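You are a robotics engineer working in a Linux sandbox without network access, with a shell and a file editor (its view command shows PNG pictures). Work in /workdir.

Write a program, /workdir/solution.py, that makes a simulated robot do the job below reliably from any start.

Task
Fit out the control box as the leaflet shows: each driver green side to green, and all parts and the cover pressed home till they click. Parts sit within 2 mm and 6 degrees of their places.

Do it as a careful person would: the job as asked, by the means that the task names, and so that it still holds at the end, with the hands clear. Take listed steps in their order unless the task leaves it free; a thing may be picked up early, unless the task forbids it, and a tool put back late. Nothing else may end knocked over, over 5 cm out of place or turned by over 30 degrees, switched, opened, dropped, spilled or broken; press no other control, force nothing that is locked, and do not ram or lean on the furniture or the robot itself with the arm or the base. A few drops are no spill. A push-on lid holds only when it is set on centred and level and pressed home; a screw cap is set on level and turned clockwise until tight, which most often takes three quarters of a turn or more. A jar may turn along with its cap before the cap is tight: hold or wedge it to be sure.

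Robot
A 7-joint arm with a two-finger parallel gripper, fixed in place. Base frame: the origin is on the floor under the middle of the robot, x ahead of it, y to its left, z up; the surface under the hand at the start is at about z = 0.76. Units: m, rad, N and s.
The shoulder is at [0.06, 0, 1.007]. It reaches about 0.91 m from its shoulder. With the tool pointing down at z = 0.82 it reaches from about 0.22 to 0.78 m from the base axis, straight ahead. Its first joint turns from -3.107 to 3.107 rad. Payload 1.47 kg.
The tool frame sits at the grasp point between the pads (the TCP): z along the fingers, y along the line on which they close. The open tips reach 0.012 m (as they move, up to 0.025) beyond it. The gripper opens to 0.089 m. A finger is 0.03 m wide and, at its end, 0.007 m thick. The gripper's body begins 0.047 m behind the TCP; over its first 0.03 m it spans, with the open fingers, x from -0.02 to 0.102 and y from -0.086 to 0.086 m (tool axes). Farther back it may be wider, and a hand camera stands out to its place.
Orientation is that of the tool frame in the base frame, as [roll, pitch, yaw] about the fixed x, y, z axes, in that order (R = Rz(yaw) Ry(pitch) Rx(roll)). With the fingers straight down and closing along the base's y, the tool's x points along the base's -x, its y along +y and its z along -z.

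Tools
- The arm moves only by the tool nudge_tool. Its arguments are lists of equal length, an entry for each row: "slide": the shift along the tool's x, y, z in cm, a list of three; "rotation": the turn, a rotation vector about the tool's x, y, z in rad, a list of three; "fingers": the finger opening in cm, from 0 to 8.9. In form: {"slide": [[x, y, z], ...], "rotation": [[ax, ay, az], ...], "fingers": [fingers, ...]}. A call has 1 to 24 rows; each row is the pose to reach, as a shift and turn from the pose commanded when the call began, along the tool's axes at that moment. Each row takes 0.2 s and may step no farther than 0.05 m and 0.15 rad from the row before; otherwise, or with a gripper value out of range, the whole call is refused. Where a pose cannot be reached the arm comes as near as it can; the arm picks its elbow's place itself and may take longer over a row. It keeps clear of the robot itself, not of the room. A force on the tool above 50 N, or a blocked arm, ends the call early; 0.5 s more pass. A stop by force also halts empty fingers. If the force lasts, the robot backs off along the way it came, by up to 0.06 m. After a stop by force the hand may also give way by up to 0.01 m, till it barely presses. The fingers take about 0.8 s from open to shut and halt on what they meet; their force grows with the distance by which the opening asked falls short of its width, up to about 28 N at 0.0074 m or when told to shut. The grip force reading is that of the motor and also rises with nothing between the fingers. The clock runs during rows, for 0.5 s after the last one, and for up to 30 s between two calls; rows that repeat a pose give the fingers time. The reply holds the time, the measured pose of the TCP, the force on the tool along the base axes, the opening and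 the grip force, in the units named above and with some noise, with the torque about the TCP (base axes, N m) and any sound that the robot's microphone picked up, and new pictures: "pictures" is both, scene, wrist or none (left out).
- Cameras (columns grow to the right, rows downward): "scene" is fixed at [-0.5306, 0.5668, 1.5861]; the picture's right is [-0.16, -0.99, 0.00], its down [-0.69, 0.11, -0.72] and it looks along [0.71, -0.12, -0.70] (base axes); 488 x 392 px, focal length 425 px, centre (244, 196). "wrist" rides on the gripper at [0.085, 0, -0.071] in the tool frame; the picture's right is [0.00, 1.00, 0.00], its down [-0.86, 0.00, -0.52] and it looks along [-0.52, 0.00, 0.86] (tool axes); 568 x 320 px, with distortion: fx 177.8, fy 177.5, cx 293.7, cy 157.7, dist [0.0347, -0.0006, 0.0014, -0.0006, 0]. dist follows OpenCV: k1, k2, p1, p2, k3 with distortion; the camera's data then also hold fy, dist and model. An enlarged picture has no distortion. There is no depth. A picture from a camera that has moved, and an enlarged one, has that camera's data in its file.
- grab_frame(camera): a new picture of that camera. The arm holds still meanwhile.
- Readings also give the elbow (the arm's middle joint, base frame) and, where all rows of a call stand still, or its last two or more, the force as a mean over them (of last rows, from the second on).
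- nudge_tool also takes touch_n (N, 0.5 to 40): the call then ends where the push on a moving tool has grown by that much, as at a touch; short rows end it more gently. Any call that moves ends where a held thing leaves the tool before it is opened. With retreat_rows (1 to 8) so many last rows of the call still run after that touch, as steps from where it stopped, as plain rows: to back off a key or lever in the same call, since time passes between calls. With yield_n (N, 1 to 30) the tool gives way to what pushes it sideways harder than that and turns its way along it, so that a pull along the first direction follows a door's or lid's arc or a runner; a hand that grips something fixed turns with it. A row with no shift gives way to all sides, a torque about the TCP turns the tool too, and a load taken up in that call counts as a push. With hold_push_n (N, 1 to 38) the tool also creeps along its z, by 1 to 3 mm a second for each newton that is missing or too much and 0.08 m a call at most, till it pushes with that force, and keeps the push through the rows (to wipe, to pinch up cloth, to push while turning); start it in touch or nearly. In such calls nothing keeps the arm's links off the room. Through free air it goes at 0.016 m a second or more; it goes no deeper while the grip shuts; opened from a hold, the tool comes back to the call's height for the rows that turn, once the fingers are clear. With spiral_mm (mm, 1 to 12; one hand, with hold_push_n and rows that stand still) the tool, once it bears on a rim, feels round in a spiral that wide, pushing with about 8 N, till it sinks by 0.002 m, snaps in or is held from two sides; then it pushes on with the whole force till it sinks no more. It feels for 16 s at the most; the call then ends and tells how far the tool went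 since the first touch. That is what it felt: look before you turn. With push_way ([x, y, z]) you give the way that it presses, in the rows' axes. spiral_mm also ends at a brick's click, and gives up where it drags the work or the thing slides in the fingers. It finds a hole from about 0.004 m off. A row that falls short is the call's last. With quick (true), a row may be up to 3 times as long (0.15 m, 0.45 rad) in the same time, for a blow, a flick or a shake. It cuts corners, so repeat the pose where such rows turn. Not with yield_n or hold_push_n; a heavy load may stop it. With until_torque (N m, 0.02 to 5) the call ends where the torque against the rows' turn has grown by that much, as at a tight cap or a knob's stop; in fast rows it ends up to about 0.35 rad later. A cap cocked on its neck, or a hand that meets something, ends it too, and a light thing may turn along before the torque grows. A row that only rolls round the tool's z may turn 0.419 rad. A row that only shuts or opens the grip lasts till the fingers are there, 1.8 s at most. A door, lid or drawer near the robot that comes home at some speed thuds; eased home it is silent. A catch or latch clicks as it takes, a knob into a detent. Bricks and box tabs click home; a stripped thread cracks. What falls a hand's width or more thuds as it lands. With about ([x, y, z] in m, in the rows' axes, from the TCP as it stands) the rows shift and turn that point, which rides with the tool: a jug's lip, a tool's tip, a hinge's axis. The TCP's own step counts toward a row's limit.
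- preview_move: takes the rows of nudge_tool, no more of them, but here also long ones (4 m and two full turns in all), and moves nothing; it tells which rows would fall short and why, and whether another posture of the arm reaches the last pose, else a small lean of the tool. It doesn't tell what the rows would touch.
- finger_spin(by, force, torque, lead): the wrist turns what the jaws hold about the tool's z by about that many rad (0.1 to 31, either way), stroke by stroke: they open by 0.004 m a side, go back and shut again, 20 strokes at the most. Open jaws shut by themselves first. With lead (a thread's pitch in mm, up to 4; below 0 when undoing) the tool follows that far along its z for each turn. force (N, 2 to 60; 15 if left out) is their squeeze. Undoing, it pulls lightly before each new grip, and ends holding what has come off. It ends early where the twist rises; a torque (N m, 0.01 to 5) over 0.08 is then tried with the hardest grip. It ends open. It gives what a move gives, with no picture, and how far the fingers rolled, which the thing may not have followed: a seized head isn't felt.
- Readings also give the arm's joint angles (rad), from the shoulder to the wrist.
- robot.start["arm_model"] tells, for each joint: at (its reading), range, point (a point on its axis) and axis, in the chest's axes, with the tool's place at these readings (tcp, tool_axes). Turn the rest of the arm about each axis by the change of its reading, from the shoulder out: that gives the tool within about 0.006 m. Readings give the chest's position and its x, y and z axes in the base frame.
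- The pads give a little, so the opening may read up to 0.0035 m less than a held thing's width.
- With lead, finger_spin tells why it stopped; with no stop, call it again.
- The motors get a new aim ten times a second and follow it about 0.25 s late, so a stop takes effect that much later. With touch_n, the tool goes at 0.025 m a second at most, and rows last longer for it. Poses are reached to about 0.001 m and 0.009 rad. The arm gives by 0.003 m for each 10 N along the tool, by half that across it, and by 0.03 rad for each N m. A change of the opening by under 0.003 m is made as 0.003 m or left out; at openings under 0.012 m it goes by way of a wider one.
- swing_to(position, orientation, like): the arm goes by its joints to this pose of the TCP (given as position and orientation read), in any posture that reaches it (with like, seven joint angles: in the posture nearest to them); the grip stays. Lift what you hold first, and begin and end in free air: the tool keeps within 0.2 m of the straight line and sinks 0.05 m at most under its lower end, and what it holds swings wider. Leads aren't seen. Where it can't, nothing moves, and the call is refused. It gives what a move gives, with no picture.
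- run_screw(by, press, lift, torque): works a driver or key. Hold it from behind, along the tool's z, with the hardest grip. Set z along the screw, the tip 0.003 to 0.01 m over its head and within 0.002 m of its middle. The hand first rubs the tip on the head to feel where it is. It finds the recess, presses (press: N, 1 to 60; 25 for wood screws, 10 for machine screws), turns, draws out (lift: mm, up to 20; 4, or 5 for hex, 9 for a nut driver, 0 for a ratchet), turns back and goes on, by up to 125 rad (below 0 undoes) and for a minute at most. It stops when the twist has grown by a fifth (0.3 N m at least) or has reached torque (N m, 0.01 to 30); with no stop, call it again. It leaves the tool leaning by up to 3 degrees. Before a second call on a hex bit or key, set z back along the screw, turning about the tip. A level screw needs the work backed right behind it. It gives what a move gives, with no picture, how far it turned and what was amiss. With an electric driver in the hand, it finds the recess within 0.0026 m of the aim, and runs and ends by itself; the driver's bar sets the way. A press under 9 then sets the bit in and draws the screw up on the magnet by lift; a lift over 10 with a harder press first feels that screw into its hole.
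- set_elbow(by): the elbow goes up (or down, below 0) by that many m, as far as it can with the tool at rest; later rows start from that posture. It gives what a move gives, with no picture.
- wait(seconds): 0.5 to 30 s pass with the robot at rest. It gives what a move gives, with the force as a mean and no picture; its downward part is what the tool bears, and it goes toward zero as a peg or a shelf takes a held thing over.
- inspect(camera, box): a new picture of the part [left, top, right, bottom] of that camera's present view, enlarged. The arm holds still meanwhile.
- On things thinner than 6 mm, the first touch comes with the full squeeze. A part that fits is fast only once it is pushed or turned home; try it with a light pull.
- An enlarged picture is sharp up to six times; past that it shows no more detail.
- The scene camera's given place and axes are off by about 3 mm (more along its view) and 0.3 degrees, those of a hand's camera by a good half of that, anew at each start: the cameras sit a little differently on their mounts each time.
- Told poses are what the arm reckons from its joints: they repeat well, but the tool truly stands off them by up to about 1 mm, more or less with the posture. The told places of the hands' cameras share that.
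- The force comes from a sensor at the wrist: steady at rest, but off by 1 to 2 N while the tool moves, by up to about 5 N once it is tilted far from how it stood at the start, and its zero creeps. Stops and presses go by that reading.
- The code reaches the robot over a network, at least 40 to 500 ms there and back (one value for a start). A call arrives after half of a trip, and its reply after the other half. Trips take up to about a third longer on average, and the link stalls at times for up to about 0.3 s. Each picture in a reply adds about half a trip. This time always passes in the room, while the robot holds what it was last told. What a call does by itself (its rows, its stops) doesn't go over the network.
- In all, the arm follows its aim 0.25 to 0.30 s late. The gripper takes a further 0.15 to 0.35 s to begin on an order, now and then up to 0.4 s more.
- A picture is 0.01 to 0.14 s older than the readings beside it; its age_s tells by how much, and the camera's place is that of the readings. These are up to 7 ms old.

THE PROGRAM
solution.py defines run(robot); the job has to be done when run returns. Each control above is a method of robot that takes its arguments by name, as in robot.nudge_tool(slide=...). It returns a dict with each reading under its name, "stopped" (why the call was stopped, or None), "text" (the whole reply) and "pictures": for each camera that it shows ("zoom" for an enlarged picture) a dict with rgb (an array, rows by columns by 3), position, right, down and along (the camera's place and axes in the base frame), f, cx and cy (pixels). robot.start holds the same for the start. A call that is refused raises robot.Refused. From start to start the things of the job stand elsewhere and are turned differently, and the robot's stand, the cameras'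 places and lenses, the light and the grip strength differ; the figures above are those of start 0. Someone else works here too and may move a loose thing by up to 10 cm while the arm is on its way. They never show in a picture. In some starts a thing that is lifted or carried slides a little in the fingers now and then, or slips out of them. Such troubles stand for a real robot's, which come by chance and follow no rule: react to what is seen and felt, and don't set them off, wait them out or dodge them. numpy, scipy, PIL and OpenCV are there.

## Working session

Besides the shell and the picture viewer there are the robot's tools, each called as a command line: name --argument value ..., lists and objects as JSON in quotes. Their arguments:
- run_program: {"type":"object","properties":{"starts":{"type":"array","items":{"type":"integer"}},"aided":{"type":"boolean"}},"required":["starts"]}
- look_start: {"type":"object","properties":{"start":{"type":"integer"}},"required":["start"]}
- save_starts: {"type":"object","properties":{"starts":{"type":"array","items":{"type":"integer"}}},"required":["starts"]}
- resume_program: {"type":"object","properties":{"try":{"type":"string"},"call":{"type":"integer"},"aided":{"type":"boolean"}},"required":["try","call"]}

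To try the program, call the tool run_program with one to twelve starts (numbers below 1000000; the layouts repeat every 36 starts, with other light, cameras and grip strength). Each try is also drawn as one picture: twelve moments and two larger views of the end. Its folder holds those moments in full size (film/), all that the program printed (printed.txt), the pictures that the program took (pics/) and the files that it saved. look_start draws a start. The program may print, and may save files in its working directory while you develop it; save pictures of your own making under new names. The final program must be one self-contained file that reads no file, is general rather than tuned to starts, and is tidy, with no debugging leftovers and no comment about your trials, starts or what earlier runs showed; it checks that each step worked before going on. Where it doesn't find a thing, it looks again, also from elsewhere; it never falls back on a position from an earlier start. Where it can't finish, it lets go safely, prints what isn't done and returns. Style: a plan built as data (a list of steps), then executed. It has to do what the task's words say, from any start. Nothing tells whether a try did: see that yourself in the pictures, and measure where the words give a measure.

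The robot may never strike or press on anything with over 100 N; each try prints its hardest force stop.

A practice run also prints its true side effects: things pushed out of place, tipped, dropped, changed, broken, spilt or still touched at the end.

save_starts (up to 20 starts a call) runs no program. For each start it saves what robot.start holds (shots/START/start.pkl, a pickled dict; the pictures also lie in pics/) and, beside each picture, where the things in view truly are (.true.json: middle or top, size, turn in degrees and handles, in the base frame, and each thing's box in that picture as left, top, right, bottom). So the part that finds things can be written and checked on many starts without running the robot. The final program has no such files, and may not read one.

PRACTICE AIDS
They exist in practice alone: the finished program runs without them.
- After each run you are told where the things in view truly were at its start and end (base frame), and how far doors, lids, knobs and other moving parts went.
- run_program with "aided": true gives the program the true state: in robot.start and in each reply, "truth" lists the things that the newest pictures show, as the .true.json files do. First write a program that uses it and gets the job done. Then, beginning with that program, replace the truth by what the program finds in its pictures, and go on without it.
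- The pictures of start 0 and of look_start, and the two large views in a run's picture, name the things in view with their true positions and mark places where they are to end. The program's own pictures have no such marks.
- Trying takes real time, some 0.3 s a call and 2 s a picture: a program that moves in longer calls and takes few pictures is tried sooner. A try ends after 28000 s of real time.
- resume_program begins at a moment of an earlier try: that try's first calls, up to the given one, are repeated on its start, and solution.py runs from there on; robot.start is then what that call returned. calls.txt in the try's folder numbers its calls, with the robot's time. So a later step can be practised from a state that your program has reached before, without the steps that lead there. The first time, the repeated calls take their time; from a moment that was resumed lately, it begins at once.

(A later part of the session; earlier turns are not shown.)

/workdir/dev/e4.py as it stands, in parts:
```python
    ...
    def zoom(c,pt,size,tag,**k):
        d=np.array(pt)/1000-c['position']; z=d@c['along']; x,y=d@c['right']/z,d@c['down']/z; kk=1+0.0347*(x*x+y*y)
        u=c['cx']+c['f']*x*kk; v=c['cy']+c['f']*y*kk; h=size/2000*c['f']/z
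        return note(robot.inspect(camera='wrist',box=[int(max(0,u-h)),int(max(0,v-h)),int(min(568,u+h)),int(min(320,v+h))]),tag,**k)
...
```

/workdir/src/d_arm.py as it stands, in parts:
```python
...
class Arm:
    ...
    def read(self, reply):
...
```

```bash
cd /workdir; cat src/d_arm.py src/e_room.py
```

```text
# ---------------------------------------------------------------- the arm

CAMERA = np.array([85.0, 0.0, -71.0])
TIP = np.array([0.0, 0.0, 24.7])
WRIST = np.array([0.0, 0.0, -247.0])


def tool_axes(yaw, tilt=0.0):
    """Fingers down, the camera toward `yaw`; a positive tilt raises the camera."""
    return turn(Z * (yaw + np.pi)) @ turn(Y * tilt) @ np.diag([-1.0, 1, -1, 1])


def tool_at(point, axes, anchor=TIP):
    """The pose with these axes that has a point of the tool at a point of the room."""
    return shift(point - carry(axes, anchor)) @ axes


def finger_points(opening):
    """Points on the outline of the fingers' ends."""
    tips = lattice(np.linspace(-15, 15, 9), opening / 2 + np.array([0, 3.5, 7]), [TIP[2]])
    rest = lattice([-15, 0, 15], [opening / 2 + 8], [14]), lattice([-15, 0, 15], [opening / 2 + 15], [0])
    one = np.concatenate([tips, *rest])
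    return np.r_[one, one * [1, -1, 1]]


def fingers_shape(opening):
    half = opening / 2
    return Shape([block for side in (-1, 1) for block in (
        (-15, 15, side * half, side * (half + 7), -30, TIP[2], "black"),
        (-15, 15, side * half, side * (half + 15), -40, 5, "black"))], 50)


BODY_POINTS = np.concatenate([lattice([-15, 15], [-55, 55], [-25]),
                              lattice([-22, 20, 60, 104], [-88, -45, 0, 45, 88], [-47]),
                              lattice([-60, 0, 100], [-65, 65], [-125]), lattice([-70, 70], [-70, 70], [-215])])


def glide(start, goal, spin=None, pace=30.0):
    """Poses that take the fingertips straight to the goal, turning by `spin` about the vertical."""
    if spin is None:
        spin = wrap(heading(goal[:3, 1]) - heading(start[:3, 1]))
    rest = turn_vector(inverse(start) @ turn(-spin * Z) @ goal)
    first, last = carry(start, TIP), carry(goal, TIP)
    angle = abs(spin) + np.linalg.norm(rest)
    count = int(max((np.linalg.norm(last - first) + 25 * angle) / pace, angle / 0.125)) + 1
    axes = shift(-start[:3, 3]) @ start
    return [tool_at(first + s * (last - first), turn(s * spin * Z) @ axes @ turn(s * rest))
            for s in np.arange(1, count + 1) / count]


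class Arm:
    """The robot's controls in mm, with the newest readings."""

    def __init__(self, robot):
        self.robot = robot
        start = robot.start
        self.shoulder = 1000 * (start["chest position"] + start["arm_model"]["point"][1] @ np.array(start["chest axes"]))
        self.opening = 89.0
        self.clicks = 0
        self.read(start)
        self.lens = start["pictures"]["wrist"]
        self.camera = inverse(self.pose) @ View(self.lens).told
        self.mount = np.eye(4)

    def read(self, reply):
        self.reply = reply
        self.pose = shift(1000 * np.array(reply["position"]))
        self.pose[:3, :3] = Rotation.from_euler("xyz", reply["orientation"]).as_matrix()
        self.joints = np.array(reply["joint angles"])
        self.width = 1000 * reply["gripper_width"]
        self.force = np.array(reply["contact_force"])
        self.clicks += "click" in reply["text"]
        return reply["stopped"]

    def look(self, point=None, size=0.0):
        """A picture of the wrist camera: all of it, or `size` mm high around a point."""
        half = middle = whole = np.array(self.lens["rgb"].shape[1::-1]) / 2
        if point is not None:
            seen = carry(inverse(self.pose @ self.camera), point)
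            slope = np.clip(seen[:2] / max(seen[2], 1), -2, 2)
            half = whole * np.clip(size * self.lens["f"] / max(seen[2], 1) / (2 * whole[1]), 0.15, 1)
            middle = (self.lens["cx"], self.lens["cy"]) + self.lens["f"] * slope * (1 + self.lens["dist"][0] * slope @ slope)
            middle = np.clip(middle, half, 2 * whole - half)
        reply = self.robot.inspect(camera="wrist", box=[int(v) for v in (*(middle - half), *(middle + half))])
        view = View(reply["pictures"]["zoom"], self.mount)
        self.pose = view.told @ inverse(self.camera)
        return view

    def rows(self, poses):
        steps = [inverse(self.pose) @ pose for pose in poses]
        return dict(slide=[(s[:3, 3] / 10).tolist() for s in steps],
                    rotation=[turn_vector(s).tolist() for s in steps],
                    fingers=[self.opening / 10] * len(steps))

    def follow(self, poses, **options):
        """Run through the poses; gives the reason if the arm was stopped on the way."""
        poses = list(poses) + poses[-1:] * 2
        while poses:
            count = 16 if len(poses) > 20 else 20
            batch, poses = glide(self.pose, poses[0], pace=45)[:4] + poses[1:count], poses[count:]
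            stopped = self.read(self.robot.nudge_tool(**self.rows(batch), **options))
            if stopped:
                return stopped
            if np.linalg.norm(self.pose[:3, 3] - batch[-1][:3, 3]) > 20:
                return "out of reach"
        return None

    def move(self, goal, pace=30.0, **options):
        return self.follow(glide(self.pose, goal, pace=pace), **options)

    def rise(self, by):
        return self.move(shift(by * Z) @ self.pose, pace=15)

    def feel(self, goal, force=3.0):
        """Go straight to the goal, slower toward the end, and stop at a touch."""
        length = np.linalg.norm(goal[:3, 3] - self.pose[:3, 3])
        near = shift(unit(self.pose[:3, 3] - goal[:3, 3]) * min(length, 7)) @ goal
        return self.follow(glide(self.pose, near, pace=3.5) + glide(near, goal, pace=1.2), touch_n=force)

    def grip(self, opening):
        self.opening = opening
        self.follow([self.pose] * 2)

    def bearing(self, pose):
        return heading(carry(pose, -150 * Z) - self.shoulder)

    def twist(self, pose):
        """How far the camera is turned from pointing away from the robot."""
        return wrap(heading(pose[:3, 1]) + np.pi / 2 - self.bearing(pose))

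    def strain(self, pose):
        """A cost for stretching the arm and twisting the wrist; over 100 where it can't be done."""
        reach, twist = np.linalg.norm(carry(pose, WRIST) - self.shoulder), abs(self.twist(pose))
        return max(reach - 690, 0) / 12 + 100 * max(reach - 724, 0) + 0.08 * twist ** 2 + 10 * max(twist - 2.75, 0)

    def spin_to(self, goal):
        """The turn about the vertical that reaches the goal without running the wrist into its stop."""
        now = self.twist(self.pose)
        if abs(now + self.joints[6]) > 4.5:
            now -= 2 * np.pi * np.sign(now)
        return self.twist(goal) - now + wrap(self.bearing(goal) - self.bearing(self.pose))


# ---------------------------------------------------------------- the bench and what is on it

class Room:
    """What is known of the bench, and how to move over it without touching anything."""

    def __init__(self, arm):
        self.arm = arm
        self.edge = None
        self.poses = {}
        self.fitted = []
        self.views = []
        self.details = []
        self.checked = []

    def things(self, but=None):
        """The known things as (shape, pose) pairs, the parts in the box among them."""
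        things = [(shape, pose) for shape, pose in self.poses.items() if shape is not but]
        return things + [(shape, self.poses[BOX] @ seat) for shape, seat in self.fitted if but is not BOX]

    def remember(self, view, more=()):
        """Note which of a picture's rays end on the bench or on a known thing."""
        view.clear = cv2.erode(cv2.medianBlur(view.colour("ground"), 3), np.ones((2, 2)))
        for shape, pose in [*self.poses.items(), *more]:
            outline = cv2.convexHull(np.int32(np.clip(view.project(carry(pose, shape.corners)), -9999, 9999)))
            if shape is not TRAY:
                cv2.fillConvexPoly(view.clear, outline, 1.0)
                cv2.polylines(view.clear, [outline], True, 1.0, 4)
        return view

    def risk(self, points, views, margin, but=None):
        """For each row of points, how many come near a known thing or were never seen to be clear."""
        flat = points.reshape(-1, 3)
        near = np.zeros(len(flat))
        for shape, pose in self.things(but):
            local = carry(inverse(pose), flat)
            close = np.linalg.norm(local - shape.middle, axis=1) < shape.radius + margin
            near[close] = np.maximum(near[close], np.clip(1.5 - 1.5 * shape.distance(local[close]) / margin, 0, 2))
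        height = np.maximum(points[..., 2:] - BENCH - margin, 0)
        clear = (carry(inverse(self.edge), points)[..., 0] < 12) | (height[..., 0] > 290)
        for view, share in product(views, (0, 0.5, 1)):
            column = points * [1, 1, 0] + Z * (BENCH + share * height)
            clear = np.maximum(clear, view.sample(view.clear, column))
        return (2 * near.reshape(clear.shape) + np.clip(1.6 - 2 * clear, 0, 1)).sum(1)

    def body_risk(self, poses, extra=BODY_POINTS[:0], but=None):
        points = np.r_[BODY_POINTS, extra]
        return self.risk(np.array([carry(pose, points) for pose in poses]), self.views, 8, but)

    def best(self, poses, costs, extra=BODY_POINTS[:0]):
        """The index of the pose that is easiest to reach and least likely to touch anything."""
        total = np.array(costs) + [self.arm.strain(pose) for pose in poses] + self.body_risk(poses, extra)
        if total.min() > 100:
            raise Trouble("out of reach")
        return total.argmin()

    def travel(self, goal, load=BODY_POINTS[:0]):
        """Up, across and down to the goal, by the lowest way that is clear."""
        arm = self.arm
        extra = np.r_[lattice([-16, 16], np.array([-1, 1]) * (arm.width / 2 + 10), [TIP[2] + 6]), load]
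        spin, routes = arm.spin_to(goal), []
        for height, back, early in product((0, 45, 75, 130, 320), (0, 120), (0.5, 0, 1)):
            up, over = (shift(Z * max(0, BENCH + height - carry(p, TIP)[2])) @ p for p in (arm.pose, goal))
            middle = (carry(up, TIP) + carry(over, TIP)) / 2 - back * self.edge[:3, 0]
            blend = glide(up, over, spin)
            via = tool_at(middle, shift(-up[:3, 3]) @ up)
            if early:
                via = blend[int(early * len(blend) - 0.5)]
                via = tool_at(middle, shift(-via[:3, 3]) @ via)
            first = wrap(heading(via[:3, 1]) - heading(up[:3, 1]) - early * spin) + early * spin
            route = (glide(arm.pose, up) + glide(up, via, first) + glide(via, over, spin - first) + glide(over, goal))
            lowest = min(carry(p, extra)[:, 2].min() for p in (up, over))
            cost = (self.body_risk(route, extra).sum() + 0.01 * height + 0.02 * back + 0.3 * (early != 0.5)
                    + 0.02 * len(route) + max(0, max(map(arm.strain, route[:-1])) - 12) + 20 * (lowest < BENCH + 12))
            routes.append((cost, route))
        stopped = arm.follow(min(routes, key=lambda r: r[0])[1])
        if stopped:
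            raise Trouble(f"the arm was stopped on its way ({stopped})")

    def stand_over(self, point, offset, yaw=None, spins=(0, -0.5, 0.5, -1, 1, -1.5, 1.5, -2, 2), tilt=0.0):
        """Go to where a point lies at an offset in the tool's frame."""
        bearing = heading(point - self.arm.shoulder)
        yaw = bearing if yaw is None else yaw
        choices = list(product(spins, (0, 0.15, 0.3, 0.45, 0.6), (0, 40)))
        poses = [tool_at(point, turn(-lean * level(bearing + np.pi / 2)) @ tool_axes(yaw + spin, tilt), offset + Z * rise)
                 for spin, lean, rise in choices]
        costs = [abs(spin) + 2 * lean + rise / 20 for spin, lean, rise in choices]
        self.travel(poses[self.best(poses, costs, finger_points(self.arm.width)[::4])])

    def grid(self, pitch, height, depth=(0, 340)):
        """Points on the stretch of bench where the things of the job may lie."""
        return carry(self.edge, sheet(np.arange(*depth, pitch), np.arange(-800, 800, pitch), height))

    def overview(self):
        """Find the bench's front edge and, roughly, the box, the cover and the tray."""
        arm = self.arm
        for bearing in (0, 0.6, -0.6):
            arm.move(shift(Z * max(0, BENCH + 400 - carry(arm.pose, TIP)[2])) @ arm.pose)
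            goal = tool_at(590 * level(bearing) + Z * (BENCH + 520), tool_axes(bearing, 0.4), CAMERA)
            arm.follow(glide(arm.pose, goal, arm.spin_to(goal)))
            arm.read(arm.robot.set_elbow(by=0.2))
            view = arm.look()
            self.edge, contrast = front_edge(view)
            for shape in (BOX, COVER, TRAY):
                pose = standing_poses(shape, view, self.grid(4, 0, (40, 330)), 1)[0]
                self.poses[shape] = fit(shape, pose, [view], (8, 6, 4, 3), FLAT)
            if contrast > 0.1 and support(BOX, self.poses[BOX], [view], reach=3) > 0.1:
                self.views = [self.remember(view)]
                return
        raise Trouble("the control box is nowhere to be seen")

    def survey(self, stations=(-60, 230)):
        """Look the bench over from above, at stations along its edge counted from the box."""
        along = carry(inverse(self.edge), self.poses[BOX][:3, 3])[1]
        self.details, self.checked = [], []
        for station in stations:
            spot = carry(self.edge, [170, along + station, 0])
            self.stand_over(spot, (-20, 0, 345), heading(self.edge[:3, 0]), (0,), 0.2)
            self.views = self.views[-7:] + [self.remember(self.arm.look())]
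            self.details += [self.arm.look(spot + way * self.edge[:3, 0], 230) for way in (-85, 85)]

    def measure_box(self):
        """Fit the box from three sides, which also tells how the camera sits on the hand."""
        arm, middle = self.arm, carry(self.poses[BOX], BOX.middle)
        views = []
        for spin, tilt in ((0.9, 0), (0, 0.3), (-0.9, 0)):
            self.stand_over(middle, (35, 0, 115), heading(middle) + spin, (0, -0.3, 0.3, -0.6, 0.6), tilt)
            views.append(arm.look(middle, 165))
            self.views.append(self.remember(arm.look()))
        pose, mount = calibrate(BOX, self.poses[BOX], views)
        if min(support(BOX, pose, [view], reach=1) for view in views) < 0.2:
            raise Trouble("the box is not where it was seen")
        self.poses[BOX], arm.mount = pose, mount
        for view in self.views + self.details:
            view.pose = view.told @ mount
        trays = [fit(TRAY, self.poses[TRAY] @ turn(flip * Z), self.details, (5, 3, 2, 1.5), FLAT) for flip in (0, np.pi)]
        self.poses[TRAY] = max(trays, key=lambda tray: support(TRAY, tray, self.details, reach=1.5))

    def sightings(self, colour):
        """Where the survey showed patches of a colour, the likeliest first."""
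        found = [spot for view in self.details for spot in spots(view, colour, self.grid(2, 8))]
        places = []
        for _, place in sorted(found, key=lambda spot: -spot[0]):
            if all(gap(place, other) > 16 for other in places + self.checked):
                places.append(place)
        return places

    def forget(self, place):
        self.checked.append(place)

    def close_look(self, shape, colour, near):
        """Two close pictures of a part that should lie near a point, and the point made better."""
        arm = self.arm
        self.stand_over(near, (60, 0, 100))
        wide = self.remember(arm.look())
        self.views = self.views[:6] + self.views[6:][-3:] + [wide]
        found = spots(arm.look(near, 120), colour, near + square(60, 2))
        if not found:
            return None, near
        near = max(found, key=lambda spot: spot[0] / (15 + gap(spot[1], near)))[1]
        first = arm.look(near, 80)
        self.stand_over(near, (-10, 30, 100), heading(arm.pose[:3, 0]), (0, -0.3, 0.3))
        return [first, arm.look(near, 80)], near
```

```bash
cd /workdir; cat src/f_job.py; cat dev/dbg.py dev/e6.py dev/mk.sh
```

```text
# ---------------------------------------------------------------- the job

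SIDE_TILT = 1.38
Grasp = namedtuple("Grasp", "tool opening width cheeks")


def grip_axes(across, lean=0.0):
    """Tool axes that close along a direction and point down, but for a lean about that direction."""
    down = unit(across * across[2] - Z)
    axes = np.eye(4)
    axes[:3, :3] = np.array([np.cross(across, down), across, down]).T
    return axes @ turn(-lean * Y)


def coverage(tool, cheeks):
    """The share of the worse covered of two faces that lies between the fingers."""
    x, _, z = carry(inverse(tool), cheeks).transpose(2, 0, 1)
    return (np.clip(15 - np.abs(x), 0, 1) * np.clip(TIP[2] - z, 0, 1)).mean(1).min()


class Job:
    """The steps of the plan and the handling that they are made of."""

    def __init__(self, robot):
        self.arm = Arm(robot)
        self.room = Room(self.arm)
        self.stage = None
        self.held = None
        self.fresh = []
        self.failed = []

    # ------------------------------------------------------------ looking

    def look_round(self):
        self.arm.grip(32)
        self.room.overview()
        self.room.survey()
        self.room.measure_box()

    def examine(self, part, near):
        """How surely the part lies near a point, and its pose."""
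        room = self.room
        views, near = room.close_look(part.shape, part.colour, near)
        if not views:
            return 0, None
        score, pose = find_pose(part.shape, views, near, room.things())
        self.fresh = [room.remember(view, [(part.shape, pose)]) for view in views]
        return score * (0.4 + 0.6 * max(share_of_colour(part.shape, pose, v, part.colour) for v in views)), pose

    def find(self, part, near=None):
        """The pose of a loose part; where it isn't as last seen, the bench is surveyed anew."""
        room = self.room
        for stations in (None, (-60, 230), (-380, -170, 80, 320)):
            if stations:
                room.survey(stations)
            places = room.sightings(part.colour)[:3] if stations or near is None else [near]
            for place in places:
                score, pose = self.examine(part, place)
                room.forget(place)
                if score > 0.28:
                    return pose
        raise Trouble(f"the {part.name} is nowhere to be seen")

    # ------------------------------------------------------------ gripping and setting down

    def side_pose(self, corner, yaw):
        return tool_at(corner, tool_axes(yaw, SIDE_TILT), TIP - 15 * X)

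    def choose_stage(self):
        """A clear spot at the front edge, with x along the way that the hand points to grip from the side."""
        arm, room = self.arm, self.room
        stages, poses, costs = [], [], []
        for along, depth, slant in product(range(-700, 700, 20), (50, 62), np.arange(-0.9, 1, 0.15)):
            stage = room.edge @ shift([depth, along, 0]) @ turn(slant * Z)
            spot, yaw = stage[:3, 3], heading(stage[:3, 0])
            across, reach = abs(wrap(yaw - heading(spot - arm.shoulder))), gap(spot, arm.shoulder)
            if across > 1 and 430 < reach < 715:
                stages.append(stage)
                poses.append(self.side_pose(spot, yaw))
                costs.append(2 * abs(across - 1.15) + 2 * abs(slant) + reach / 300 + (62 - depth) / 30)
        ring = np.array([[radius * level(a) for a in np.arange(16) * np.pi / 8] for radius in (20, 38)]).reshape(-1, 3)
        behind = lattice([45, 80, 115, 150], [-80, -40, 0, 40, 80], [30])
        around = np.array([carry(stage, np.r_[ring + 8 * Z, behind]) for stage in stages])
        costs = np.array(costs) + room.risk(around, room.views, 14)
        self.stage = stages[room.best(poses, costs)]

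    def top_grasps(self, part, pose):
        """Ways to take a lying part from above, with their costs."""
        shape, things = part.shape, self.room.things()
        for axis, sign, margin in product(range(3), (1, -1), (5, 2.5)):
            across, cheeks = sign * pose[:3, axis], carry(pose, shape.cheeks(axis))
            if abs(across[2]) > 0.65:
                continue
            width = np.ptp(shape.corners[:, axis])
            opening = width + 2 * margin
            tips = lattice(np.linspace(-16, 16, 9), np.linspace(-1, 1, 9) * (opening / 2 + 8), [TIP[2]])
            middle = cheeks.mean((0, 1))
            for lean, slide in product(np.arange(-4, 5) * 0.15, (0, -4, 4, -8, 8, -12, 12, -16, 16)):
                axes = grip_axes(across if abs(across[2]) > 0.04 else unit(across * [1, 1, 0]), lean)
                tool = tool_at(middle + slide * unit(axes[:3, 0] * [1, 1, 0]), axes)
                points = carry(tool, tips)
                sink = (points[:, 2] - surface(things, points)).min() - np.clip(0.15 * (middle[2] - shape.lowest(pose)), 0.6, 2)
                down = unit(axes[:3, 2] * (across[2] ** 2 > 0.0016) + -Z * (across[2] ** 2 <= 0.0016))
                tool = shift(down * sink / -down[2]) @ tool
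                covered = coverage(tool, cheeks)
                if covered > 0.25:
                    cost = (1, 0, 3)[axis] + 3 * abs(lean) + 6 * (1 - covered) + (5 - margin) / 2 + abs(slide) / 12
                    yield Grasp(tool, opening, width, cheeks), cost

    def choose(self, options):
        """The best of some (grasp, cost) pairs, sparing those like the ones that have failed."""
        grasps, costs = zip(*options) if options else ((), ())
        if not grasps:
            raise Trouble("the fingers have no room")
        fingers = np.array([carry(g.tool, finger_points(g.opening)) for g in grasps])
        costs = np.array(costs) + 0.6 * self.room.risk(fingers, self.fresh, 1.5)
        for tool in self.failed:
            costs += [4 * np.exp(-(gap(g.tool[:3, 3], tool[:3, 3]) / 6) ** 2) for g in grasps]
        return grasps[self.room.best([g.tool for g in grasps], costs)]

    def close_on(self, grasp, pose, touch_first=False):
        """Come straight down from just above a grasp, shut the fingers and check that they hold."""
        arm = self.arm
        arm.grip(grasp.opening)
        if arm.feel(shift(-2.5 * touch_first * Z) @ grasp.tool):
            arm.rise(0.6)
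        self.failed.append(grasp.tool)
        if arm.pose[2, 3] - grasp.tool[2, 3] > 2.5 and coverage(arm.pose, grasp.cheeks) < 0.3:
            raise Trouble("the fingers came down on something")
        arm.grip(0)
        self.held = inverse(arm.pose) @ pose
        self.held[1, 3] -= carry(inverse(arm.pose), grasp.cheeks)[..., 1].mean()
        self.grasp = grasp
        arm.rise(12)
        self.check_hold()
        self.failed.pop()

    def check_hold(self):
        if not -4.5 < self.arm.width - self.grasp.width < 1.5:
            raise Trouble(f"the fingers don't hold the part ({self.arm.width:.1f} mm)")

    def load(self, shape):
        """Points around the held thing, in the tool's frame."""
        return carry(self.held, lattice(*zip(shape.lo.min(0), shape.hi.max(0))))

    def take_from_above(self, options, pose):
        grasp = self.choose(list(options))
        self.room.travel(shift(32 * Z) @ grasp.tool)
        self.close_on(grasp, pose, touch_first=np.ptp(grasp.cheeks[..., 2]) < 8)

    def side_axes(self, pose):
        """The level axis of a part to grip it across, and the way to come at it, its top first."""
        axis = 1 if abs(pose[2, 1]) < abs(pose[2, 0]) + 0.3 else 0
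        way = unit(np.cross(pose[:3, axis], Z))
        return axis, way * (-1 if way @ (pose[:3, 2] - 0.3 * self.stage[:3, 0]) > 0 else 1)

    def on_stage(self, part, pose):
        axis, way = self.side_axes(pose)
        return (gap(pose[:3, 3], self.stage[:3, 3]) < 22 and way @ self.stage[:3, 0] > 0.96
                and abs(pose[2, axis]) < 0.12)

    def take_from_side(self, part, pose):
        arm, shape = self.arm, part.shape
        axis, way = self.side_axes(pose)
        cheeks, width = carry(pose, shape.cheeks(axis)), np.ptp(shape.corners[:, axis])
        corner = carry(pose, [0, 0, part.bite]) if abs(pose[2, 2]) < 0.7 else pose[:3, 3] + 10 * way
        corner += way * (way @ pose[:3, 2]) * pose[2, 2] * (corner[2] - BENCH) * (abs(pose[2, 2]) < 0.7)
        corner[2] = BENCH + 0.6
        grasp = Grasp(self.side_pose(corner, heading(way)), width + 12, width, cheeks)
        upright = tool_at(corner + 55 * Z, tool_axes(heading(way)))
        self.room.travel(upright)
        if arm.move(shift(32 * Z) @ grasp.tool):
            raise Trouble("the hand can't be laid on its side")
        try:
            self.close_on(grasp, pose, touch_first=True)
        finally:
            arm.move(tool_at(carry(arm.pose, TIP) + 15 * Z, shift(-arm.pose[:3, 3]) @ arm.pose))
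            arm.move(upright)
            arm.read(arm.robot.set_elbow(by=0.2))
        self.check_hold()

    def set_down(self, part, goals):
        """Put the held part down in the best of some (pose, cost) pairs, and give that pose."""
        arm, shape = self.arm, part.shape
        poses, costs, tools = [], [], []
        for (goal, cost), rock in product(goals, np.arange(-3, 4) * 0.07):
            pose = turn_about(goal[:3, 3], rock * (goal @ inverse(self.held))[:3, 1]) @ goal
            tool = pose @ inverse(self.held)
            fingers = carry(tool, finger_points(arm.width))[:, 2].min()
            tools.append(shift(Z * (BENCH - min(fingers, shape.lowest(pose)))) @ tool)
            poses.append(goal)
            costs.append(cost + 10 * abs(rock) + 0.8 * max(shape.lowest(pose) - fingers + 1, 0))
        best = self.room.best(tools, costs)
        self.room.travel(shift(14 * Z) @ tools[best], self.load(shape))
        self.check_hold()
        arm.feel(shift(-3 * Z) @ tools[best])
        arm.rise(0.5)
        self.let_go(self.grasp.width + 9)
        return poses[best]

    def let_go(self, opening):
        self.arm.grip(opening)
        self.held = None
        self.arm.rise(35)

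    def lay_on_stage(self, part, pose):
        """Set the held part down so that its top faces the hand that will come from the side."""
        rest = part.shape.settled(pose)
        rest = shift((self.stage[:3, 3] - rest[:3, 3]) * [1, 1, 0]) @ rest
        swing = heading(self.stage[:3, 0]) - heading(self.side_axes(rest)[1])
        return self.set_down(part, [(turn_about(rest[:3, 3], swing * Z) @ rest, 0)])

    def stand_on_stage(self, part):
        """Set the held part down as it now hangs, turned whichever way suits the hand."""
        rest = part.shape.settled(self.arm.pose @ self.held)
        rest = shift((self.stage[:3, 3] + 10 * self.room.edge[:3, 0] - rest[:3, 3]) * [1, 1, 0]) @ rest
        return self.set_down(part, [(turn_about(rest[:3, 3], swing * Z) @ rest, abs(swing))
                                    for swing in np.arange(-4, 5) * 0.4])

    def upright_grasps(self, part, pose):
        """Ways to take a standing part by its ends so that it can be put on its socket."""
        seat = self.room.poses[BOX] @ part.seat
        cheeks, width = carry(pose, part.shape.cheeks(1)), np.ptp(part.shape.corners[:, 1])
        for sign, lean in product((1, -1), (0, -0.08, 0.08)):
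            grip = tool_at(Z * (1.2 + 15 * abs(lean)), grip_axes(sign * Y, lean))
            cost = self.arm.strain(seat @ grip) + self.room.body_risk([seat @ grip])[0] + 20 * abs(lean)
            yield Grasp(pose @ grip, width + 10, width, cheeks), cost

    def take_upright(self, part):
        """Handle a loose part until it hangs in the fingers with its pins down."""
        pose = self.find(part)
        for _ in range(7):
            if pose[2, 2] > 0.97:
                return self.take_from_above(self.upright_grasps(part, pose), pose)
            if self.on_stage(part, pose):
                self.take_from_side(part, pose)
                if not part.keyed and self.held[2, 2] < -0.9 and abs(self.held[1, 1]) > 0.9:
                    return None
                pose = self.stand_on_stage(part)
            else:
                self.take_from_above(self.top_grasps(part, pose), pose)
                pose = self.lay_on_stage(part, pose)
            pose = self.find(part, carry(pose, part.shape.middle))
        raise Trouble(f"the {part.name} won't stay upright")

    # ------------------------------------------------------------ plugging in

    def see_held(self, part):
        """Measure the held part and the box in one picture pose, so that their errors cancel."""
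        arm, room = self.arm, self.room
        middle = carry(arm.pose @ self.held, part.shape.middle)
        close, wide = arm.look(middle, 48), arm.look(middle - 18 * Z, 115)
        fingers = [(fingers_shape(self.grasp.width), arm.pose)]
        dice, results = np.random.default_rng(0), []
        for k in range(12):
            x, z, rock = dice.normal(0, (1.5, 1.5, 0.08)) * min(k, 1)
            start = arm.pose @ self.held @ shift([x, 0, z]) @ turn(rock * Y)
            pose = fit(part.shape, start, [close], (2.5, 1.8, 1.2, 0.8, 0.5), (2, 1, 2, 0.02, 0.15, 0.02), fingers)
            results.append((support(part.shape, pose, [close], fingers), pose))
        score, pose = max(results, key=lambda result: result[0])
        self.held = inverse(arm.pose) @ pose
        others = fingers + [(part.shape, pose)] + [(s, room.poses[BOX] @ seat) for s, seat in room.fitted]
        box = fit(BOX, room.poses[BOX], [wide], (4, 3, 2, 1.2, 0.8, 0.6), (20, 20, 1, 0.003, 0.003, 0.5), others)
        room.poses[BOX] = box
        return score, support(BOX, box, [wide], others, 1)

    def plug_in(self, part):
        arm, room = self.arm, self.room
        seats = [part.seat @ turn(flip * Z) for flip in ((0,) if part.keyed else (0, np.pi))]
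        tools = [room.poses[BOX] @ seat @ inverse(self.held) for seat in seats]
        seat = seats[room.best(tools, [0] * len(seats))]

        def tool(height):
            return room.poses[BOX] @ seat @ shift(height * Z) @ inverse(self.held)

        room.travel(tool(PIN + 28), self.load(part.shape))
        for height in (PIN + 5, PIN + 3):
            self.check_hold()
            self.see_held(part)
            arm.move(tool(height), pace=10)
        self.see_held(part)
        arm.move(tool(PIN + 1.5))
        arm.feel(tool(-1), 6)
        return seat


import pickle,time,functools
np.set_printoptions(precision=2,suppress=True,linewidth=200)
LOG=open('log.txt','w'); PICS=[]; T0=time.time()
def log(*a): print(*a,file=LOG); LOG.flush()
_vi=View.__init__
def _init(self,picture,*k): _vi(self,picture,*k); self.pic={k:v for k,v in picture.items()}
View.__init__=_init
def _overlay(v,things,around,size,out=240,others=(),label=''):
    im=(v.rgb[...,::-1]*255).clip(0,255).astype(np.uint8)
    c=v.project(around); h=size/2*v.focal/np.linalg.norm(around-v.eye); sc=out/2/h
    M=np.array([[sc,0,out/2-sc*c[0]],[0,sc,out/2-sc*c[1]]]); im=cv2.warpAffine(im,M,(out,out),flags=cv2.INTER_CUBIC)
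    for sh,p in things:
        for q in v.project(visible_edges(v,sh,p,others)[0]): cv2.circle(im,tuple(int(x) for x in np.round((M@[*q,1])*4)),3,(255,255,0),-1,cv2.LINE_AA,2)
    cv2.putText(im,'%d %s'%(len(PICS),label),(3,14),0,0.45,(0,0,0),3); cv2.putText(im,'%d %s'%(len(PICS),label),(3,14),0,0.45,(255,255,255),1)
    PICS.append(im)
def _save():
    for k in range(0,len(PICS),35):
        P=PICS[k:k+35]; P=P+[np.zeros_like(P[0])]*(-len(P)%7)
        cv2.imwrite('ov%d.png'%(k//35),np.concatenate([np.concatenate(P[i:i+7],1) for i in range(0,len(P),7)]))
def _desc(p): return '%s tilt %.0f head %.0f'%(p[:3,3],np.degrees(np.arccos(np.clip(p[2,2],-1,1))),np.degrees(heading(p[:3,0] if abs(p[2,2])>.7 else p[:3,2])))
def _wrap(cls,name,after=None):
    f=getattr(cls,name)
    @functools.wraps(f)
    def g(self,*a,**k):
        arm=getattr(self,'arm',self)
        try: r=f(self,*a,**k)
        except Trouble as e:
            log('   !',name,e); raise
        if after: after(self,r,*a,**k)
        else: log('%s done t=%.0f'%(name,arm.reply['clock']))
        return r
    setattr(cls,name,g)
_read=Arm.read; NC=[0]
def _rd(self,r):
    s=_read(self,r); tx=r.get('text','')
    snd=[l for l in tx.split('\n') if 'sound' in l or 'click' in l or 'thud' in l]
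    if s or snd: log('     stop:',s,snd,'tip',carry(self.pose,TIP),'F',self.force)
    return s
Arm.read=_rd
def _ex(self,r,part,near):
    log('examine',part.name,near,'%.2f'%r[0],_desc(r[1]) if r[1] is not None else '','pic',len(PICS))
    if r[1] is not None: _overlay(self.fresh[1],[(part.shape,r[1])],carry(r[1],part.shape.middle),60,label='%.2f'%r[0])
_wrap(Job,'examine',_ex)
_wrap(Job,'choose',lambda s,g,o:log('  grasp tip',carry(g.tool,TIP),'z',g.tool[:3,2],'open %.1f cov %.2f strain %.1f'%(g.opening,coverage(g.tool,g.cheeks),s.arm.strain(g.tool)),'risk %.1f %.1f'%(s.room.risk(carry(g.tool,finger_points(g.opening))[None],s.fresh,1.5)[0],s.room.body_risk([g.tool])[0])))
_wrap(Job,'close_on',lambda s,r,*a,**k:log('  gripped w %.1f held'%s.arm.width,s.held[:3,3],'q',s.arm.joints))
_wrap(Job,'choose_stage',lambda s,r:log('stage',s.stage[:3,3],'head %.2f'%heading(s.stage[:3,0]),'edge',s.room.edge[:3,3],'cover',s.room.poses[COVER][:3,3]))
_wrap(Job,'take_from_side',lambda s,r,*a:log('side done q',s.arm.joints,'w %.1f'%s.arm.width))
_wrap(Job,'set_down'); _wrap(Job,'look_round'); _wrap(Room,'survey')
_look=Arm.look; LAST=[]
def _lk(self,*a,**k):
    v=_look(self,*a,**k); LAST.append(v); del LAST[:-4]; return v
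Arm.look=_lk
_sh=Job.see_held
def _see(self,part,*a,**k):
    h0=self.held.copy(); b0=self.room.poses[BOX].copy()
    try: r=_sh(self,part,*a,**k)
    finally:
        pose=self.arm.pose@self.held; fg=[(fingers_shape(self.grasp.width),self.arm.pose)]
        d=inverse(h0)@self.held; e=inverse(self.room.poses[BOX]@part.seat)@pose; db=inverse(b0)@self.room.poses[BOX]
        log('  see dheld',d[:3,3],np.degrees(turn_vector(d)),'dbox',db[:3,3],'rel',e[:3,3],np.degrees(turn_vector(e)).round(1),'pic',len(PICS))
        _overlay(LAST[-2],[(part.shape,pose),(BOX,self.room.poses[BOX])],carry(pose,part.shape.middle),48,others=fg)
    log('     scores',r)
    return r
Job.see_held=_see
def run(robot):
    job=Job(robot); arm=job.arm; room=job.room
    try:
        job.look_round(); job.choose_stage()
        for part in (PARTS[0],PARTS[4],PARTS[6]):
            job.take_upright(part); seat=job.plug_in(part)
            rel=lambda: (inverse(room.poses[BOX]@seat)@arm.pose@job.held)[:3,3]
            log('touch',rel(),arm.force)
            for k in range(3):
                arm.follow(glide(arm.pose,shift(-4*Z)@arm.pose,pace=0.7),touch_n=12+10*k); log('push',rel(),arm.force,arm.reply['text'][:600] if k==0 else '')
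            job.see_held(part); job.let_go(job.grasp.width+8); room.fitted.append((part.shape,part.seat))
            arm.look(carry(room.poses[BOX]@seat,[0,0,0]),60)
    except Trouble as e: print('trouble',e)
    finally: _save()
#!/bin/bash
# mk.sh [extra files]: concatenates src/[a-y]*.py and extras (default src/z_main.py)
cd /workdir; cat src/[a-y]_*.py ${@:-src/z_main.py} > solution.py; python3 -m py_compile solution.py
```

View /workdir/runs/011_start2/ov0.png

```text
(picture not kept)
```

```bash
cd /workdir; ls runs/011_start2 runs/011_start2/pics | head -90; tail -32 runs/011_start2/calls.txt | cut -c1-220
```

```text
runs/011_start2:
calls.txt
film
film.png
log.txt
ov0.png
pics
printed.txt
solution.py

runs/011_start2/pics:
000_scene.json
000_scene.png
000_wrist.json
000_wrist.png
007_zoom.json
007_zoom.png
010_zoom.json
010_zoom.png
011_zoom.json
011_zoom.png
012_zoom.json
012_zoom.png
014_zoom.json
014_zoom.png
015_zoom.json
015_zoom.png
016_zoom.json
016_zoom.png
019_zoom.json
019_zoom.png
020_zoom.json
020_zoom.png
022_zoom.json
022_zoom.png
023_zoom.json
023_zoom.png
026_zoom.json
026_zoom.png
027_zoom.json
027_zoom.png
030_zoom.json
030_zoom.png
031_zoom.json
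031_zoom.png
032_zoom.json
032_zoom.png
034_zoom.json
034_zoom.png
053_zoom.json
053_zoom.png
054_zoom.json
054_zoom.png
055_zoom.json
055_zoom.png
057_zoom.json
057_zoom.png
078_zoom.json
078_zoom.png
079_zoom.json
079_zoom.png
080_zoom.json
080_zoom.png
082_zoom.json
082_zoom.png
091_zoom.json
091_zoom.png
092_zoom.json
092_zoom.png
095_zoom.json
095_zoom.png
096_zoom.json
096_zoom.png
098_zoom.json
098_zoom.png
099_zoom.json
099_zoom.png
106_zoom.json
106_zoom.png
107_zoom.json
107_zoom.png
111_zoom.json
111_zoom.png
113_zoom.json
113_zoom.png
114_zoom.json
114_zoom.png
115_zoom.json
115_zoom.png
117_zoom.json
98 162.1 s nudge_tool
99 163.4 s nudge_tool
100 166.9 s nudge_tool
101 168.1 s nudge_tool
102 169.9 s nudge_tool
103 171.1 s nudge_tool
104 175.0 s nudge_tool
105 177.8 s nudge_tool
106 180.4 s nudge_tool
107 181.6 s nudge_tool
108 183.4 s nudge_tool
109 184.9 s nudge_tool
110 188.2 s nudge_tool
111 188.4 s inspect
112 188.5 s inspect
113 188.6 s inspect
114 190.9 s nudge_tool
115 190.9 s inspect
116 195.6 s nudge_tool
117 198.9 s nudge_tool
118 200.3 s nudge_tool
119 204.1 s nudge_tool
120 205.2 s nudge_tool
121 207.2 s nudge_tool
122 208.4 s nudge_tool
123 209.6 s nudge_tool
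124 213.0 s nudge_tool
125 213.9 s set_elbow
126 218.6 s nudge_tool
127 218.7 s inspect
128 218.8 s inspect
129 220.4 s nudge_tool
```

```bash
cd /workdir; cat > solution.py <<'EOF'
import numpy as np, cv2
from scipy.spatial.transform import Rotation as R
def run(robot):
    ims=[]
    def look(tag):
        r=robot.inspect(camera="wrist",box=[240,150,347,240])
        im=r["pictures"]["zoom"]["rgb"][...,::-1].copy(); im=cv2.resize(im,(400,int(400*im.shape[0]/im.shape[1])))
        cv2.putText(im,tag,(3,14),0,0.5,(255,255,255),1); ims.append(im)
        return r
    print(list(robot.start.keys()))
    r=look('0'); print([t for t in r.get('truth',[]) if 'fuse' in str(t.get('name'))][:1])
    for k in range(7):
        r=robot.wait(seconds=3); print(r['clock'],r['gripper_width'],r['grip_force'],r['stopped'])
        look('%.0f'%r['clock'])
    cv2.imwrite('m.png',np.concatenate([np.concatenate(ims[:4],1),np.concatenate(ims[4:8],1)]))
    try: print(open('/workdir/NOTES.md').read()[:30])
    except Exception as e: print(e)
EOF
```

```text
(no output)
```

resume_program --try "011_start2" --call 121 --aided true

```text
start 2: the program ran to its end; ended at 233 s after 15 calls; force stops 0; side effects: cb ten is still touched; picture: runs/012_start2/film.png
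truly, at the start (base frame, m): control box middle [0.611, 0.025, 0.774], turned 75.0 degrees; motor driver middle [0.477, 0.246, 0.767], turned -27.0 degrees; motor driver middle [0.659, 0.267, 0.767], turned -96.0 degrees; motor driver middle [0.69, 0.193, 0.767], turned -14.0 degrees; extruder driver middle [0.509, 0.32, 0.767], turned 17.0 degrees; ten-amp fuse middle [0.529, 0.136, 0.762], turned -22.0 degrees; twenty-amp fuse middle [0.592, 0.213, 0.767], turned 71.0 degrees; bed relay middle [0.477, 0.068, 0.768], turned -152.0 degrees; fan cover middle [0.567, -0.178, 0.789], turned 102.0 degrees
truly, at the end (base frame, m): control box middle [0.611, 0.025, 0.774], turned 75.0 degrees; motor driver middle [0.575, -0.012, 0.797], turned 75.0 degrees; motor driver middle [0.659, 0.267, 0.767], turned -96.0 degrees; motor driver middle [0.69, 0.193, 0.767], turned -14.0 degrees; extruder driver middle [0.509, 0.32, 0.767], turned 17.0 degrees; ten-amp fuse middle [0.501, -0.4, 0.762], turned 15.0 degrees; twenty-amp fuse middle [0.592, 0.213, 0.767], turned 71.0 degrees; bed relay middle [0.477, 0.068, 0.768], turned -152.0 degrees; fan cover middle [0.567, -0.178, 0.789], turned 102.0 degrees; tweezers middle [0.72, -0.335, 0.763], turned -2.0 degrees; spliced lead middle [0.76, -0.4, 0.764], turned -80.0 degrees; sensor board middle [0.735, -0.21, 0.764], turned -85.0 degrees; blinker board middle [0.8, -0.23, 0.764], turned -102.0 degrees; wire reel middle [0.865, -0.4, 0.774], turned -50.0 degrees; heat gun trigger middle [0.835, -0.535, 0.868], slid to -0.0 (shut 0.0, open 0.008); wire reel middle [0.87, -0.33, 0.774], turned -90.0 degrees
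truly, parts that move: test cradle clamp turns from 0 (shut) to 105 (open) degrees: 105 at the start, 105 to 105 on the way, 105 at the end; soldering station power switch turns from -12 (shut) to 12 (open) degrees: -12 at the start, -12 to -12 on the way, -12 at the end; heat gun trigger slides from 0 (shut) to 8 (open) mm: -0 at the start, -0 to -0 on the way, -0 at the end
['stopped', 'text', 'clock', 'position', 'orientation', 'contact_force', 'mean force', 'moment', 'gripper_width', 'grip_force', 'joint angles', 'elbow', "joints allow a turn about the tool's z of", 'chest position', 'chest axes', 'truth', 'pictures', 'arm_model']
[{'name': 'ten-amp fuse', 'centre': [0.501, -0.4, 0.762], 'size': [0.005, 0.019, 0.018], 'yaw': 15.0, 'tilt': 87, 'foot_top_z': [0.759, 0.765]}]
210.9 0.0191 28.0 None
214.6 0.0191 28.0 None
218.4 0.0191 28.0 None
222.1 0.0191 28.1 None
225.7 0.0191 28.4 None
229.6 0.0191 28.3 None
233.3 0.0191 27.2 None
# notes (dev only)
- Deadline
```

View /workdir/runs/012_start2/m.png

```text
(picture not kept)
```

resume_program --try "011_start2" --call 124

```text
start 2: the program ran to its end; ended at 239 s after 15 calls; force stops 0; side effects: cb ten is still touched; picture: runs/013_start2/film.png
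truly, at the start (base frame, m): control box middle [0.611, 0.025, 0.774], turned 75.0 degrees; motor driver middle [0.477, 0.246, 0.767], turned -27.0 degrees; motor driver middle [0.659, 0.267, 0.767], turned -96.0 degrees; motor driver middle [0.69, 0.193, 0.767], turned -14.0 degrees; extruder driver middle [0.509, 0.32, 0.767], turned 17.0 degrees; ten-amp fuse middle [0.529, 0.136, 0.762], turned -22.0 degrees; twenty-amp fuse middle [0.592, 0.213, 0.767], turned 71.0 degrees; bed relay middle [0.477, 0.068, 0.768], turned -152.0 degrees; fan cover middle [0.567, -0.178, 0.789], turned 102.0 degrees
truly, at the end (base frame, m): control box middle [0.611, 0.025, 0.774], turned 75.0 degrees; motor driver middle [0.575, -0.012, 0.797], turned 75.0 degrees; motor driver middle [0.659, 0.267, 0.767], turned -96.0 degrees; motor driver middle [0.69, 0.193, 0.767], turned -14.0 degrees; extruder driver middle [0.509, 0.32, 0.767], turned 17.0 degrees; ten-amp fuse middle [0.484, -0.405, 0.812], turned 16.0 degrees; twenty-amp fuse middle [0.592, 0.213, 0.767], turned 71.0 degrees; bed relay middle [0.477, 0.068, 0.768], turned -152.0 degrees; fan cover middle [0.567, -0.178, 0.789], turned 102.0 degrees; tweezers middle [0.72, -0.335, 0.763], turned -2.0 degrees; spliced lead middle [0.76, -0.4, 0.764], turned -80.0 degrees; sensor board middle [0.735, -0.21, 0.764], turned -85.0 degrees; blinker board middle [0.8, -0.23, 0.764], turned -102.0 degrees; wire reel middle [0.865, -0.4, 0.774], turned -50.0 degrees; heat gun middle [0.825, -0.535, 0.857], turned -90.0 degrees; wire reel middle [0.87, -0.33, 0.774], turned -90.0 degrees
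truly, parts that move: heat gun trigger slides from 0 (shut) to 8 (open) mm: -0 at the start, -0 to -0 on the way, -0 at the end
['stopped', 'text', 'clock', 'position', 'orientation', 'contact_force', 'mean force', 'moment', 'gripper_width', 'grip_force', 'joint angles', 'elbow', "joints allow a turn about the tool's z of", 'chest position', 'chest axes', 'pictures', 'arm_model']
[]
216.7 0.0191 28.0 None
220.3 0.0191 28.0 None
224.1 0.0191 28.0 None
227.7 0.0191 28.1 None
231.4 0.0191 28.4 None
235.0 0.0191 28.3 None
238.7 0.0191 27.2 None
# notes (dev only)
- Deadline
```

View /workdir/runs/013_start2/m.png

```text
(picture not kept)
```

```bash
cd /workdir; ls runs/011_start2/pics | tail -16; ls runs/011_start2/film; python3 -c "
from PIL import Image
import glob
f=sorted(glob.glob('runs/011_start2/pics/*zoom.png'))[-2:]
ims=[Image.open(x) for x in f]; print(f,[i.size for i in ims])
W=Image.new('RGB',(sum(i.width for i in ims),max(i.height for i in ims))); x=0
for i in ims: W.paste(i,(x,0)); x+=i.width
W.save('/tmp/a.png')"
```

```text
115_zoom.json
115_zoom.png
117_zoom.json
117_zoom.png
134_zoom.json
134_zoom.png
135_zoom.json
135_zoom.png
136_zoom.json
136_zoom.png
139_zoom.json
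139_zoom.png
153_zoom.json
153_zoom.png
154_zoom.json
154_zoom.png
00_0s.png
01_15s.png
02_36s.png
03_50s.png
04_71s.png
05_91s.png
06_111s.png
07_127s.png
08_150s.png
09_171s.png
10_204s.png
11_220s.png
['runs/011_start2/pics/153_zoom.png', 'runs/011_start2/pics/154_zoom.png'] [(568, 319), (568, 319)]
```

View /tmp/a.png

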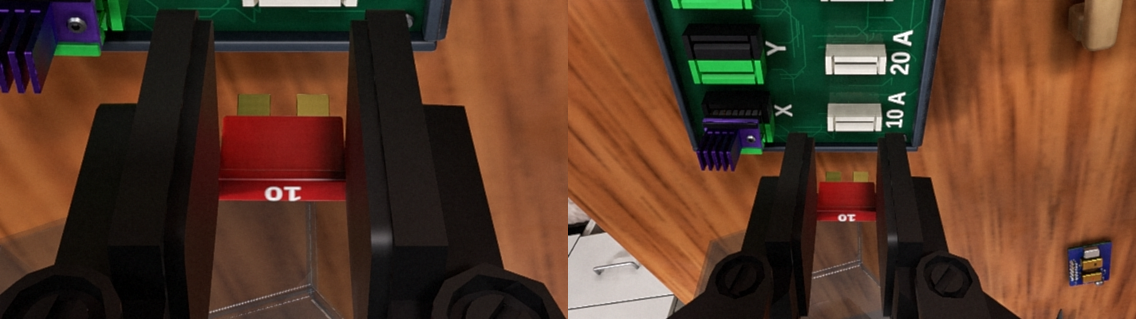

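```bash
cd /workdir; cat > solution.py <<'EOF'
import numpy as np, cv2
def run(robot):
    ims=[]
    def look(tag):
        r=robot.inspect(camera="wrist",box=[240,150,347,240])
        im=r["pictures"]["zoom"]["rgb"][...,::-1].copy(); im=cv2.resize(im,(400,int(400*im.shape[0]/im.shape[1])))
        cv2.putText(im,tag,(3,14),0,0.5,(255,255,255),1); ims.append(im)
        return [(t['centre'],t['tilt']) for t in r.get('truth',[]) if 'ten' in str(t.get('name'))][:1]
    print(look('0'),robot.start['position'])
    for k in range(7):
        r=robot.nudge_tool(slide=[[0,0,0.25]]*2,rotation=[[0,0,0]]*2,fingers=[0,0]); print(r['clock'],r['position'],r['gripper_width'],r['contact_force'],r['stopped'],look('%.0f'%r['clock']))
    cv2.imwrite('m.png',np.concatenate([np.concatenate(ims[:4],1),np.concatenate(ims[4:8],1)]))
EOF
```

```text
(no output)
```

resume_program --try "011_start2" --call 128 --aided true

```text
start 2: the program ran to its end; ended at 226 s after 15 calls; force stops 0; side effects: cb ten is still touched; picture: runs/014_start2/film.png
truly, at the start (base frame, m): control box middle [0.611, 0.025, 0.774], turned 75.0 degrees; motor driver middle [0.477, 0.246, 0.767], turned -27.0 degrees; motor driver middle [0.659, 0.267, 0.767], turned -96.0 degrees; motor driver middle [0.69, 0.193, 0.767], turned -14.0 degrees; extruder driver middle [0.509, 0.32, 0.767], turned 17.0 degrees; ten-amp fuse middle [0.529, 0.136, 0.762], turned -22.0 degrees; twenty-amp fuse middle [0.592, 0.213, 0.767], turned 71.0 degrees; bed relay middle [0.477, 0.068, 0.768], turned -152.0 degrees; fan cover middle [0.567, -0.178, 0.789], turned 102.0 degrees
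truly, at the end (base frame, m): control box middle [0.611, 0.025, 0.774], turned 75.0 degrees; motor driver middle [0.575, -0.012, 0.797], turned 75.0 degrees; motor driver middle [0.659, 0.267, 0.767], turned -96.0 degrees; motor driver middle [0.69, 0.193, 0.767], turned -14.0 degrees; extruder driver middle [0.509, 0.32, 0.767], turned 17.0 degrees; ten-amp fuse middle [0.617, -0.024, 0.805], turned 75.0 degrees; twenty-amp fuse middle [0.592, 0.213, 0.767], turned 71.0 degrees; bed relay middle [0.477, 0.068, 0.768], turned -152.0 degrees; fan cover middle [0.567, -0.178, 0.789], turned 102.0 degrees; flux brush middle [0.715, 0.04, 0.769], turned -90.0 degrees; test cradle clamp middle [0.8, 0.007, 0.847], turned to 105.0 degrees (shut 0.0, open 105.0); lithium cell middle [0.748, 0.119, 0.769], turned -85.0 degrees; test cradle middle [0.805, -0.06, 0.776], turned -90.0 degrees; lithium cell middle [0.811, 0.109, 0.769], turned -85.0 degrees; red banana plug middle [0.843, -0.08, 0.793], turned -90.0 degrees; sensor board middle [0.735, -0.21, 0.764], turned -85.0 degrees
truly, parts that move: heat gun trigger slides from 0 (shut) to 8 (open) mm: -0 at the start, -0 to -0 on the way, -0 at the end; test cradle clamp turns from 0 (shut) to 105 (open) degrees: 105 at the start, 105 to 105 on the way, 105 at the end
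[([0.617, -0.022, 0.822], 1)] [0.6202, -0.0067, 0.8477]
219.9 [0.6202, -0.0067, 0.8457] 0.0191 [-0.3, 0.3, 0.3] None [([0.617, -0.022, 0.82], 1)]
221.0 [0.6201, -0.0074, 0.8433] 0.0191 [-0.2, 0.8, 0.0] None [([0.616, -0.023, 0.817], 1)]
222.0 [0.6201, -0.0074, 0.8401] 0.0191 [-0.4, 0.8, 0.0] None [([0.616, -0.023, 0.814], 1)]
223.1 [0.6209, -0.008, 0.8381] 0.0191 [-0.3, 0.7, 0.2] None [([0.617, -0.024, 0.812], 1)]
224.2 [0.6209, -0.0081, 0.8362] 0.0191 [-0.6, 0.6, 0.1] None [([0.617, -0.024, 0.81], 1)]
225.3 [0.6203, -0.0089, 0.833] 0.0191 [-0.2, 0.6, 0.0] None [([0.617, -0.024, 0.807], 1)]
226.3 [0.6201, -0.0089, 0.8309] 0.0191 [-0.2, 0.4, 0.0] None [([0.617, -0.024, 0.805], 1)]
```

```bash
cd /workdir; cat > solution.py <<'EOF'
import numpy as np, cv2
def run(robot):
    for k in range(12):
        s=-1 if k%2==0 else 1
        r=robot.nudge_tool(slide=[[0,0,s*1.0]]+[[0,0,s*2.0]]*3,rotation=[[0,0,0]]*4,fingers=[0]*4); print(r['clock'],r['position'],r['gripper_width'],r['stopped'])
        if r['stopped']: print(r['text'][-200:]); break
EOF
```

```text
(no output)
```

resume_program --try "011_start2" --call 128

```text
start 2: the program ran to its end; ended at 236 s after 12 calls; force stops 0; side effects: cb ten is still touched; picture: runs/015_start2/film.png
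truly, at the start (base frame, m): control box middle [0.611, 0.025, 0.774], turned 75.0 degrees; motor driver middle [0.477, 0.246, 0.767], turned -27.0 degrees; motor driver middle [0.659, 0.267, 0.767], turned -96.0 degrees; motor driver middle [0.69, 0.193, 0.767], turned -14.0 degrees; extruder driver middle [0.509, 0.32, 0.767], turned 17.0 degrees; ten-amp fuse middle [0.529, 0.136, 0.762], turned -22.0 degrees; twenty-amp fuse middle [0.592, 0.213, 0.767], turned 71.0 degrees; bed relay middle [0.477, 0.068, 0.768], turned -152.0 degrees; fan cover middle [0.567, -0.178, 0.789], turned 102.0 degrees
truly, at the end (base frame, m): control box middle [0.611, 0.025, 0.774], turned 75.0 degrees; motor driver middle [0.575, -0.012, 0.797], turned 75.0 degrees; motor driver middle [0.659, 0.267, 0.767], turned -96.0 degrees; motor driver middle [0.69, 0.193, 0.767], turned -14.0 degrees; extruder driver middle [0.509, 0.32, 0.767], turned 17.0 degrees; ten-amp fuse middle [0.616, -0.022, 0.822], turned 75.0 degrees; twenty-amp fuse middle [0.592, 0.213, 0.767], turned 71.0 degrees; bed relay middle [0.477, 0.068, 0.768], turned -152.0 degrees; fan cover middle [0.567, -0.178, 0.789], turned 102.0 degrees; flux brush middle [0.715, 0.04, 0.769], turned -90.0 degrees; test cradle clamp middle [0.8, 0.007, 0.847], turned to 105.0 degrees (shut 0.0, open 105.0); lithium cell middle [0.748, 0.119, 0.769], turned -85.0 degrees; test cradle middle [0.805, -0.06, 0.776], turned -90.0 degrees; black banana plug middle [0.843, -0.04, 0.793], turned -90.0 degrees; lithium cell middle [0.811, 0.109, 0.769], turned -85.0 degrees; red banana plug middle [0.843, -0.08, 0.793], turned -90.0 degrees
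truly, parts that move: test cradle clamp turns from 0 (shut) to 105 (open) degrees: 105 at the start, 105 to 105 on the way, 105 at the end
220.2 [0.6211, -0.0038, 0.8678] 0.0191 None
221.6 [0.62, -0.007, 0.8477] 0.0191 None
223.0 [0.6207, -0.0035, 0.8678] 0.0191 None
224.4 [0.6206, -0.0063, 0.8477] 0.0191 None
225.8 [0.621, -0.0042, 0.8682] 0.0191 None
227.4 [0.62, -0.0069, 0.8485] 0.0191 None
228.8 [0.6214, -0.0039, 0.8677] 0.0191 None
230.2 [0.6202, -0.007, 0.8476] 0.0191 None
231.5 [0.6213, -0.0034, 0.8681] 0.0191 None
232.9 [0.6207, -0.0065, 0.848] 0.0191 None
234.3 [0.6208, -0.004, 0.8679] 0.0191 None
235.7 [0.62, -0.0063, 0.8483] 0.0191 None
```

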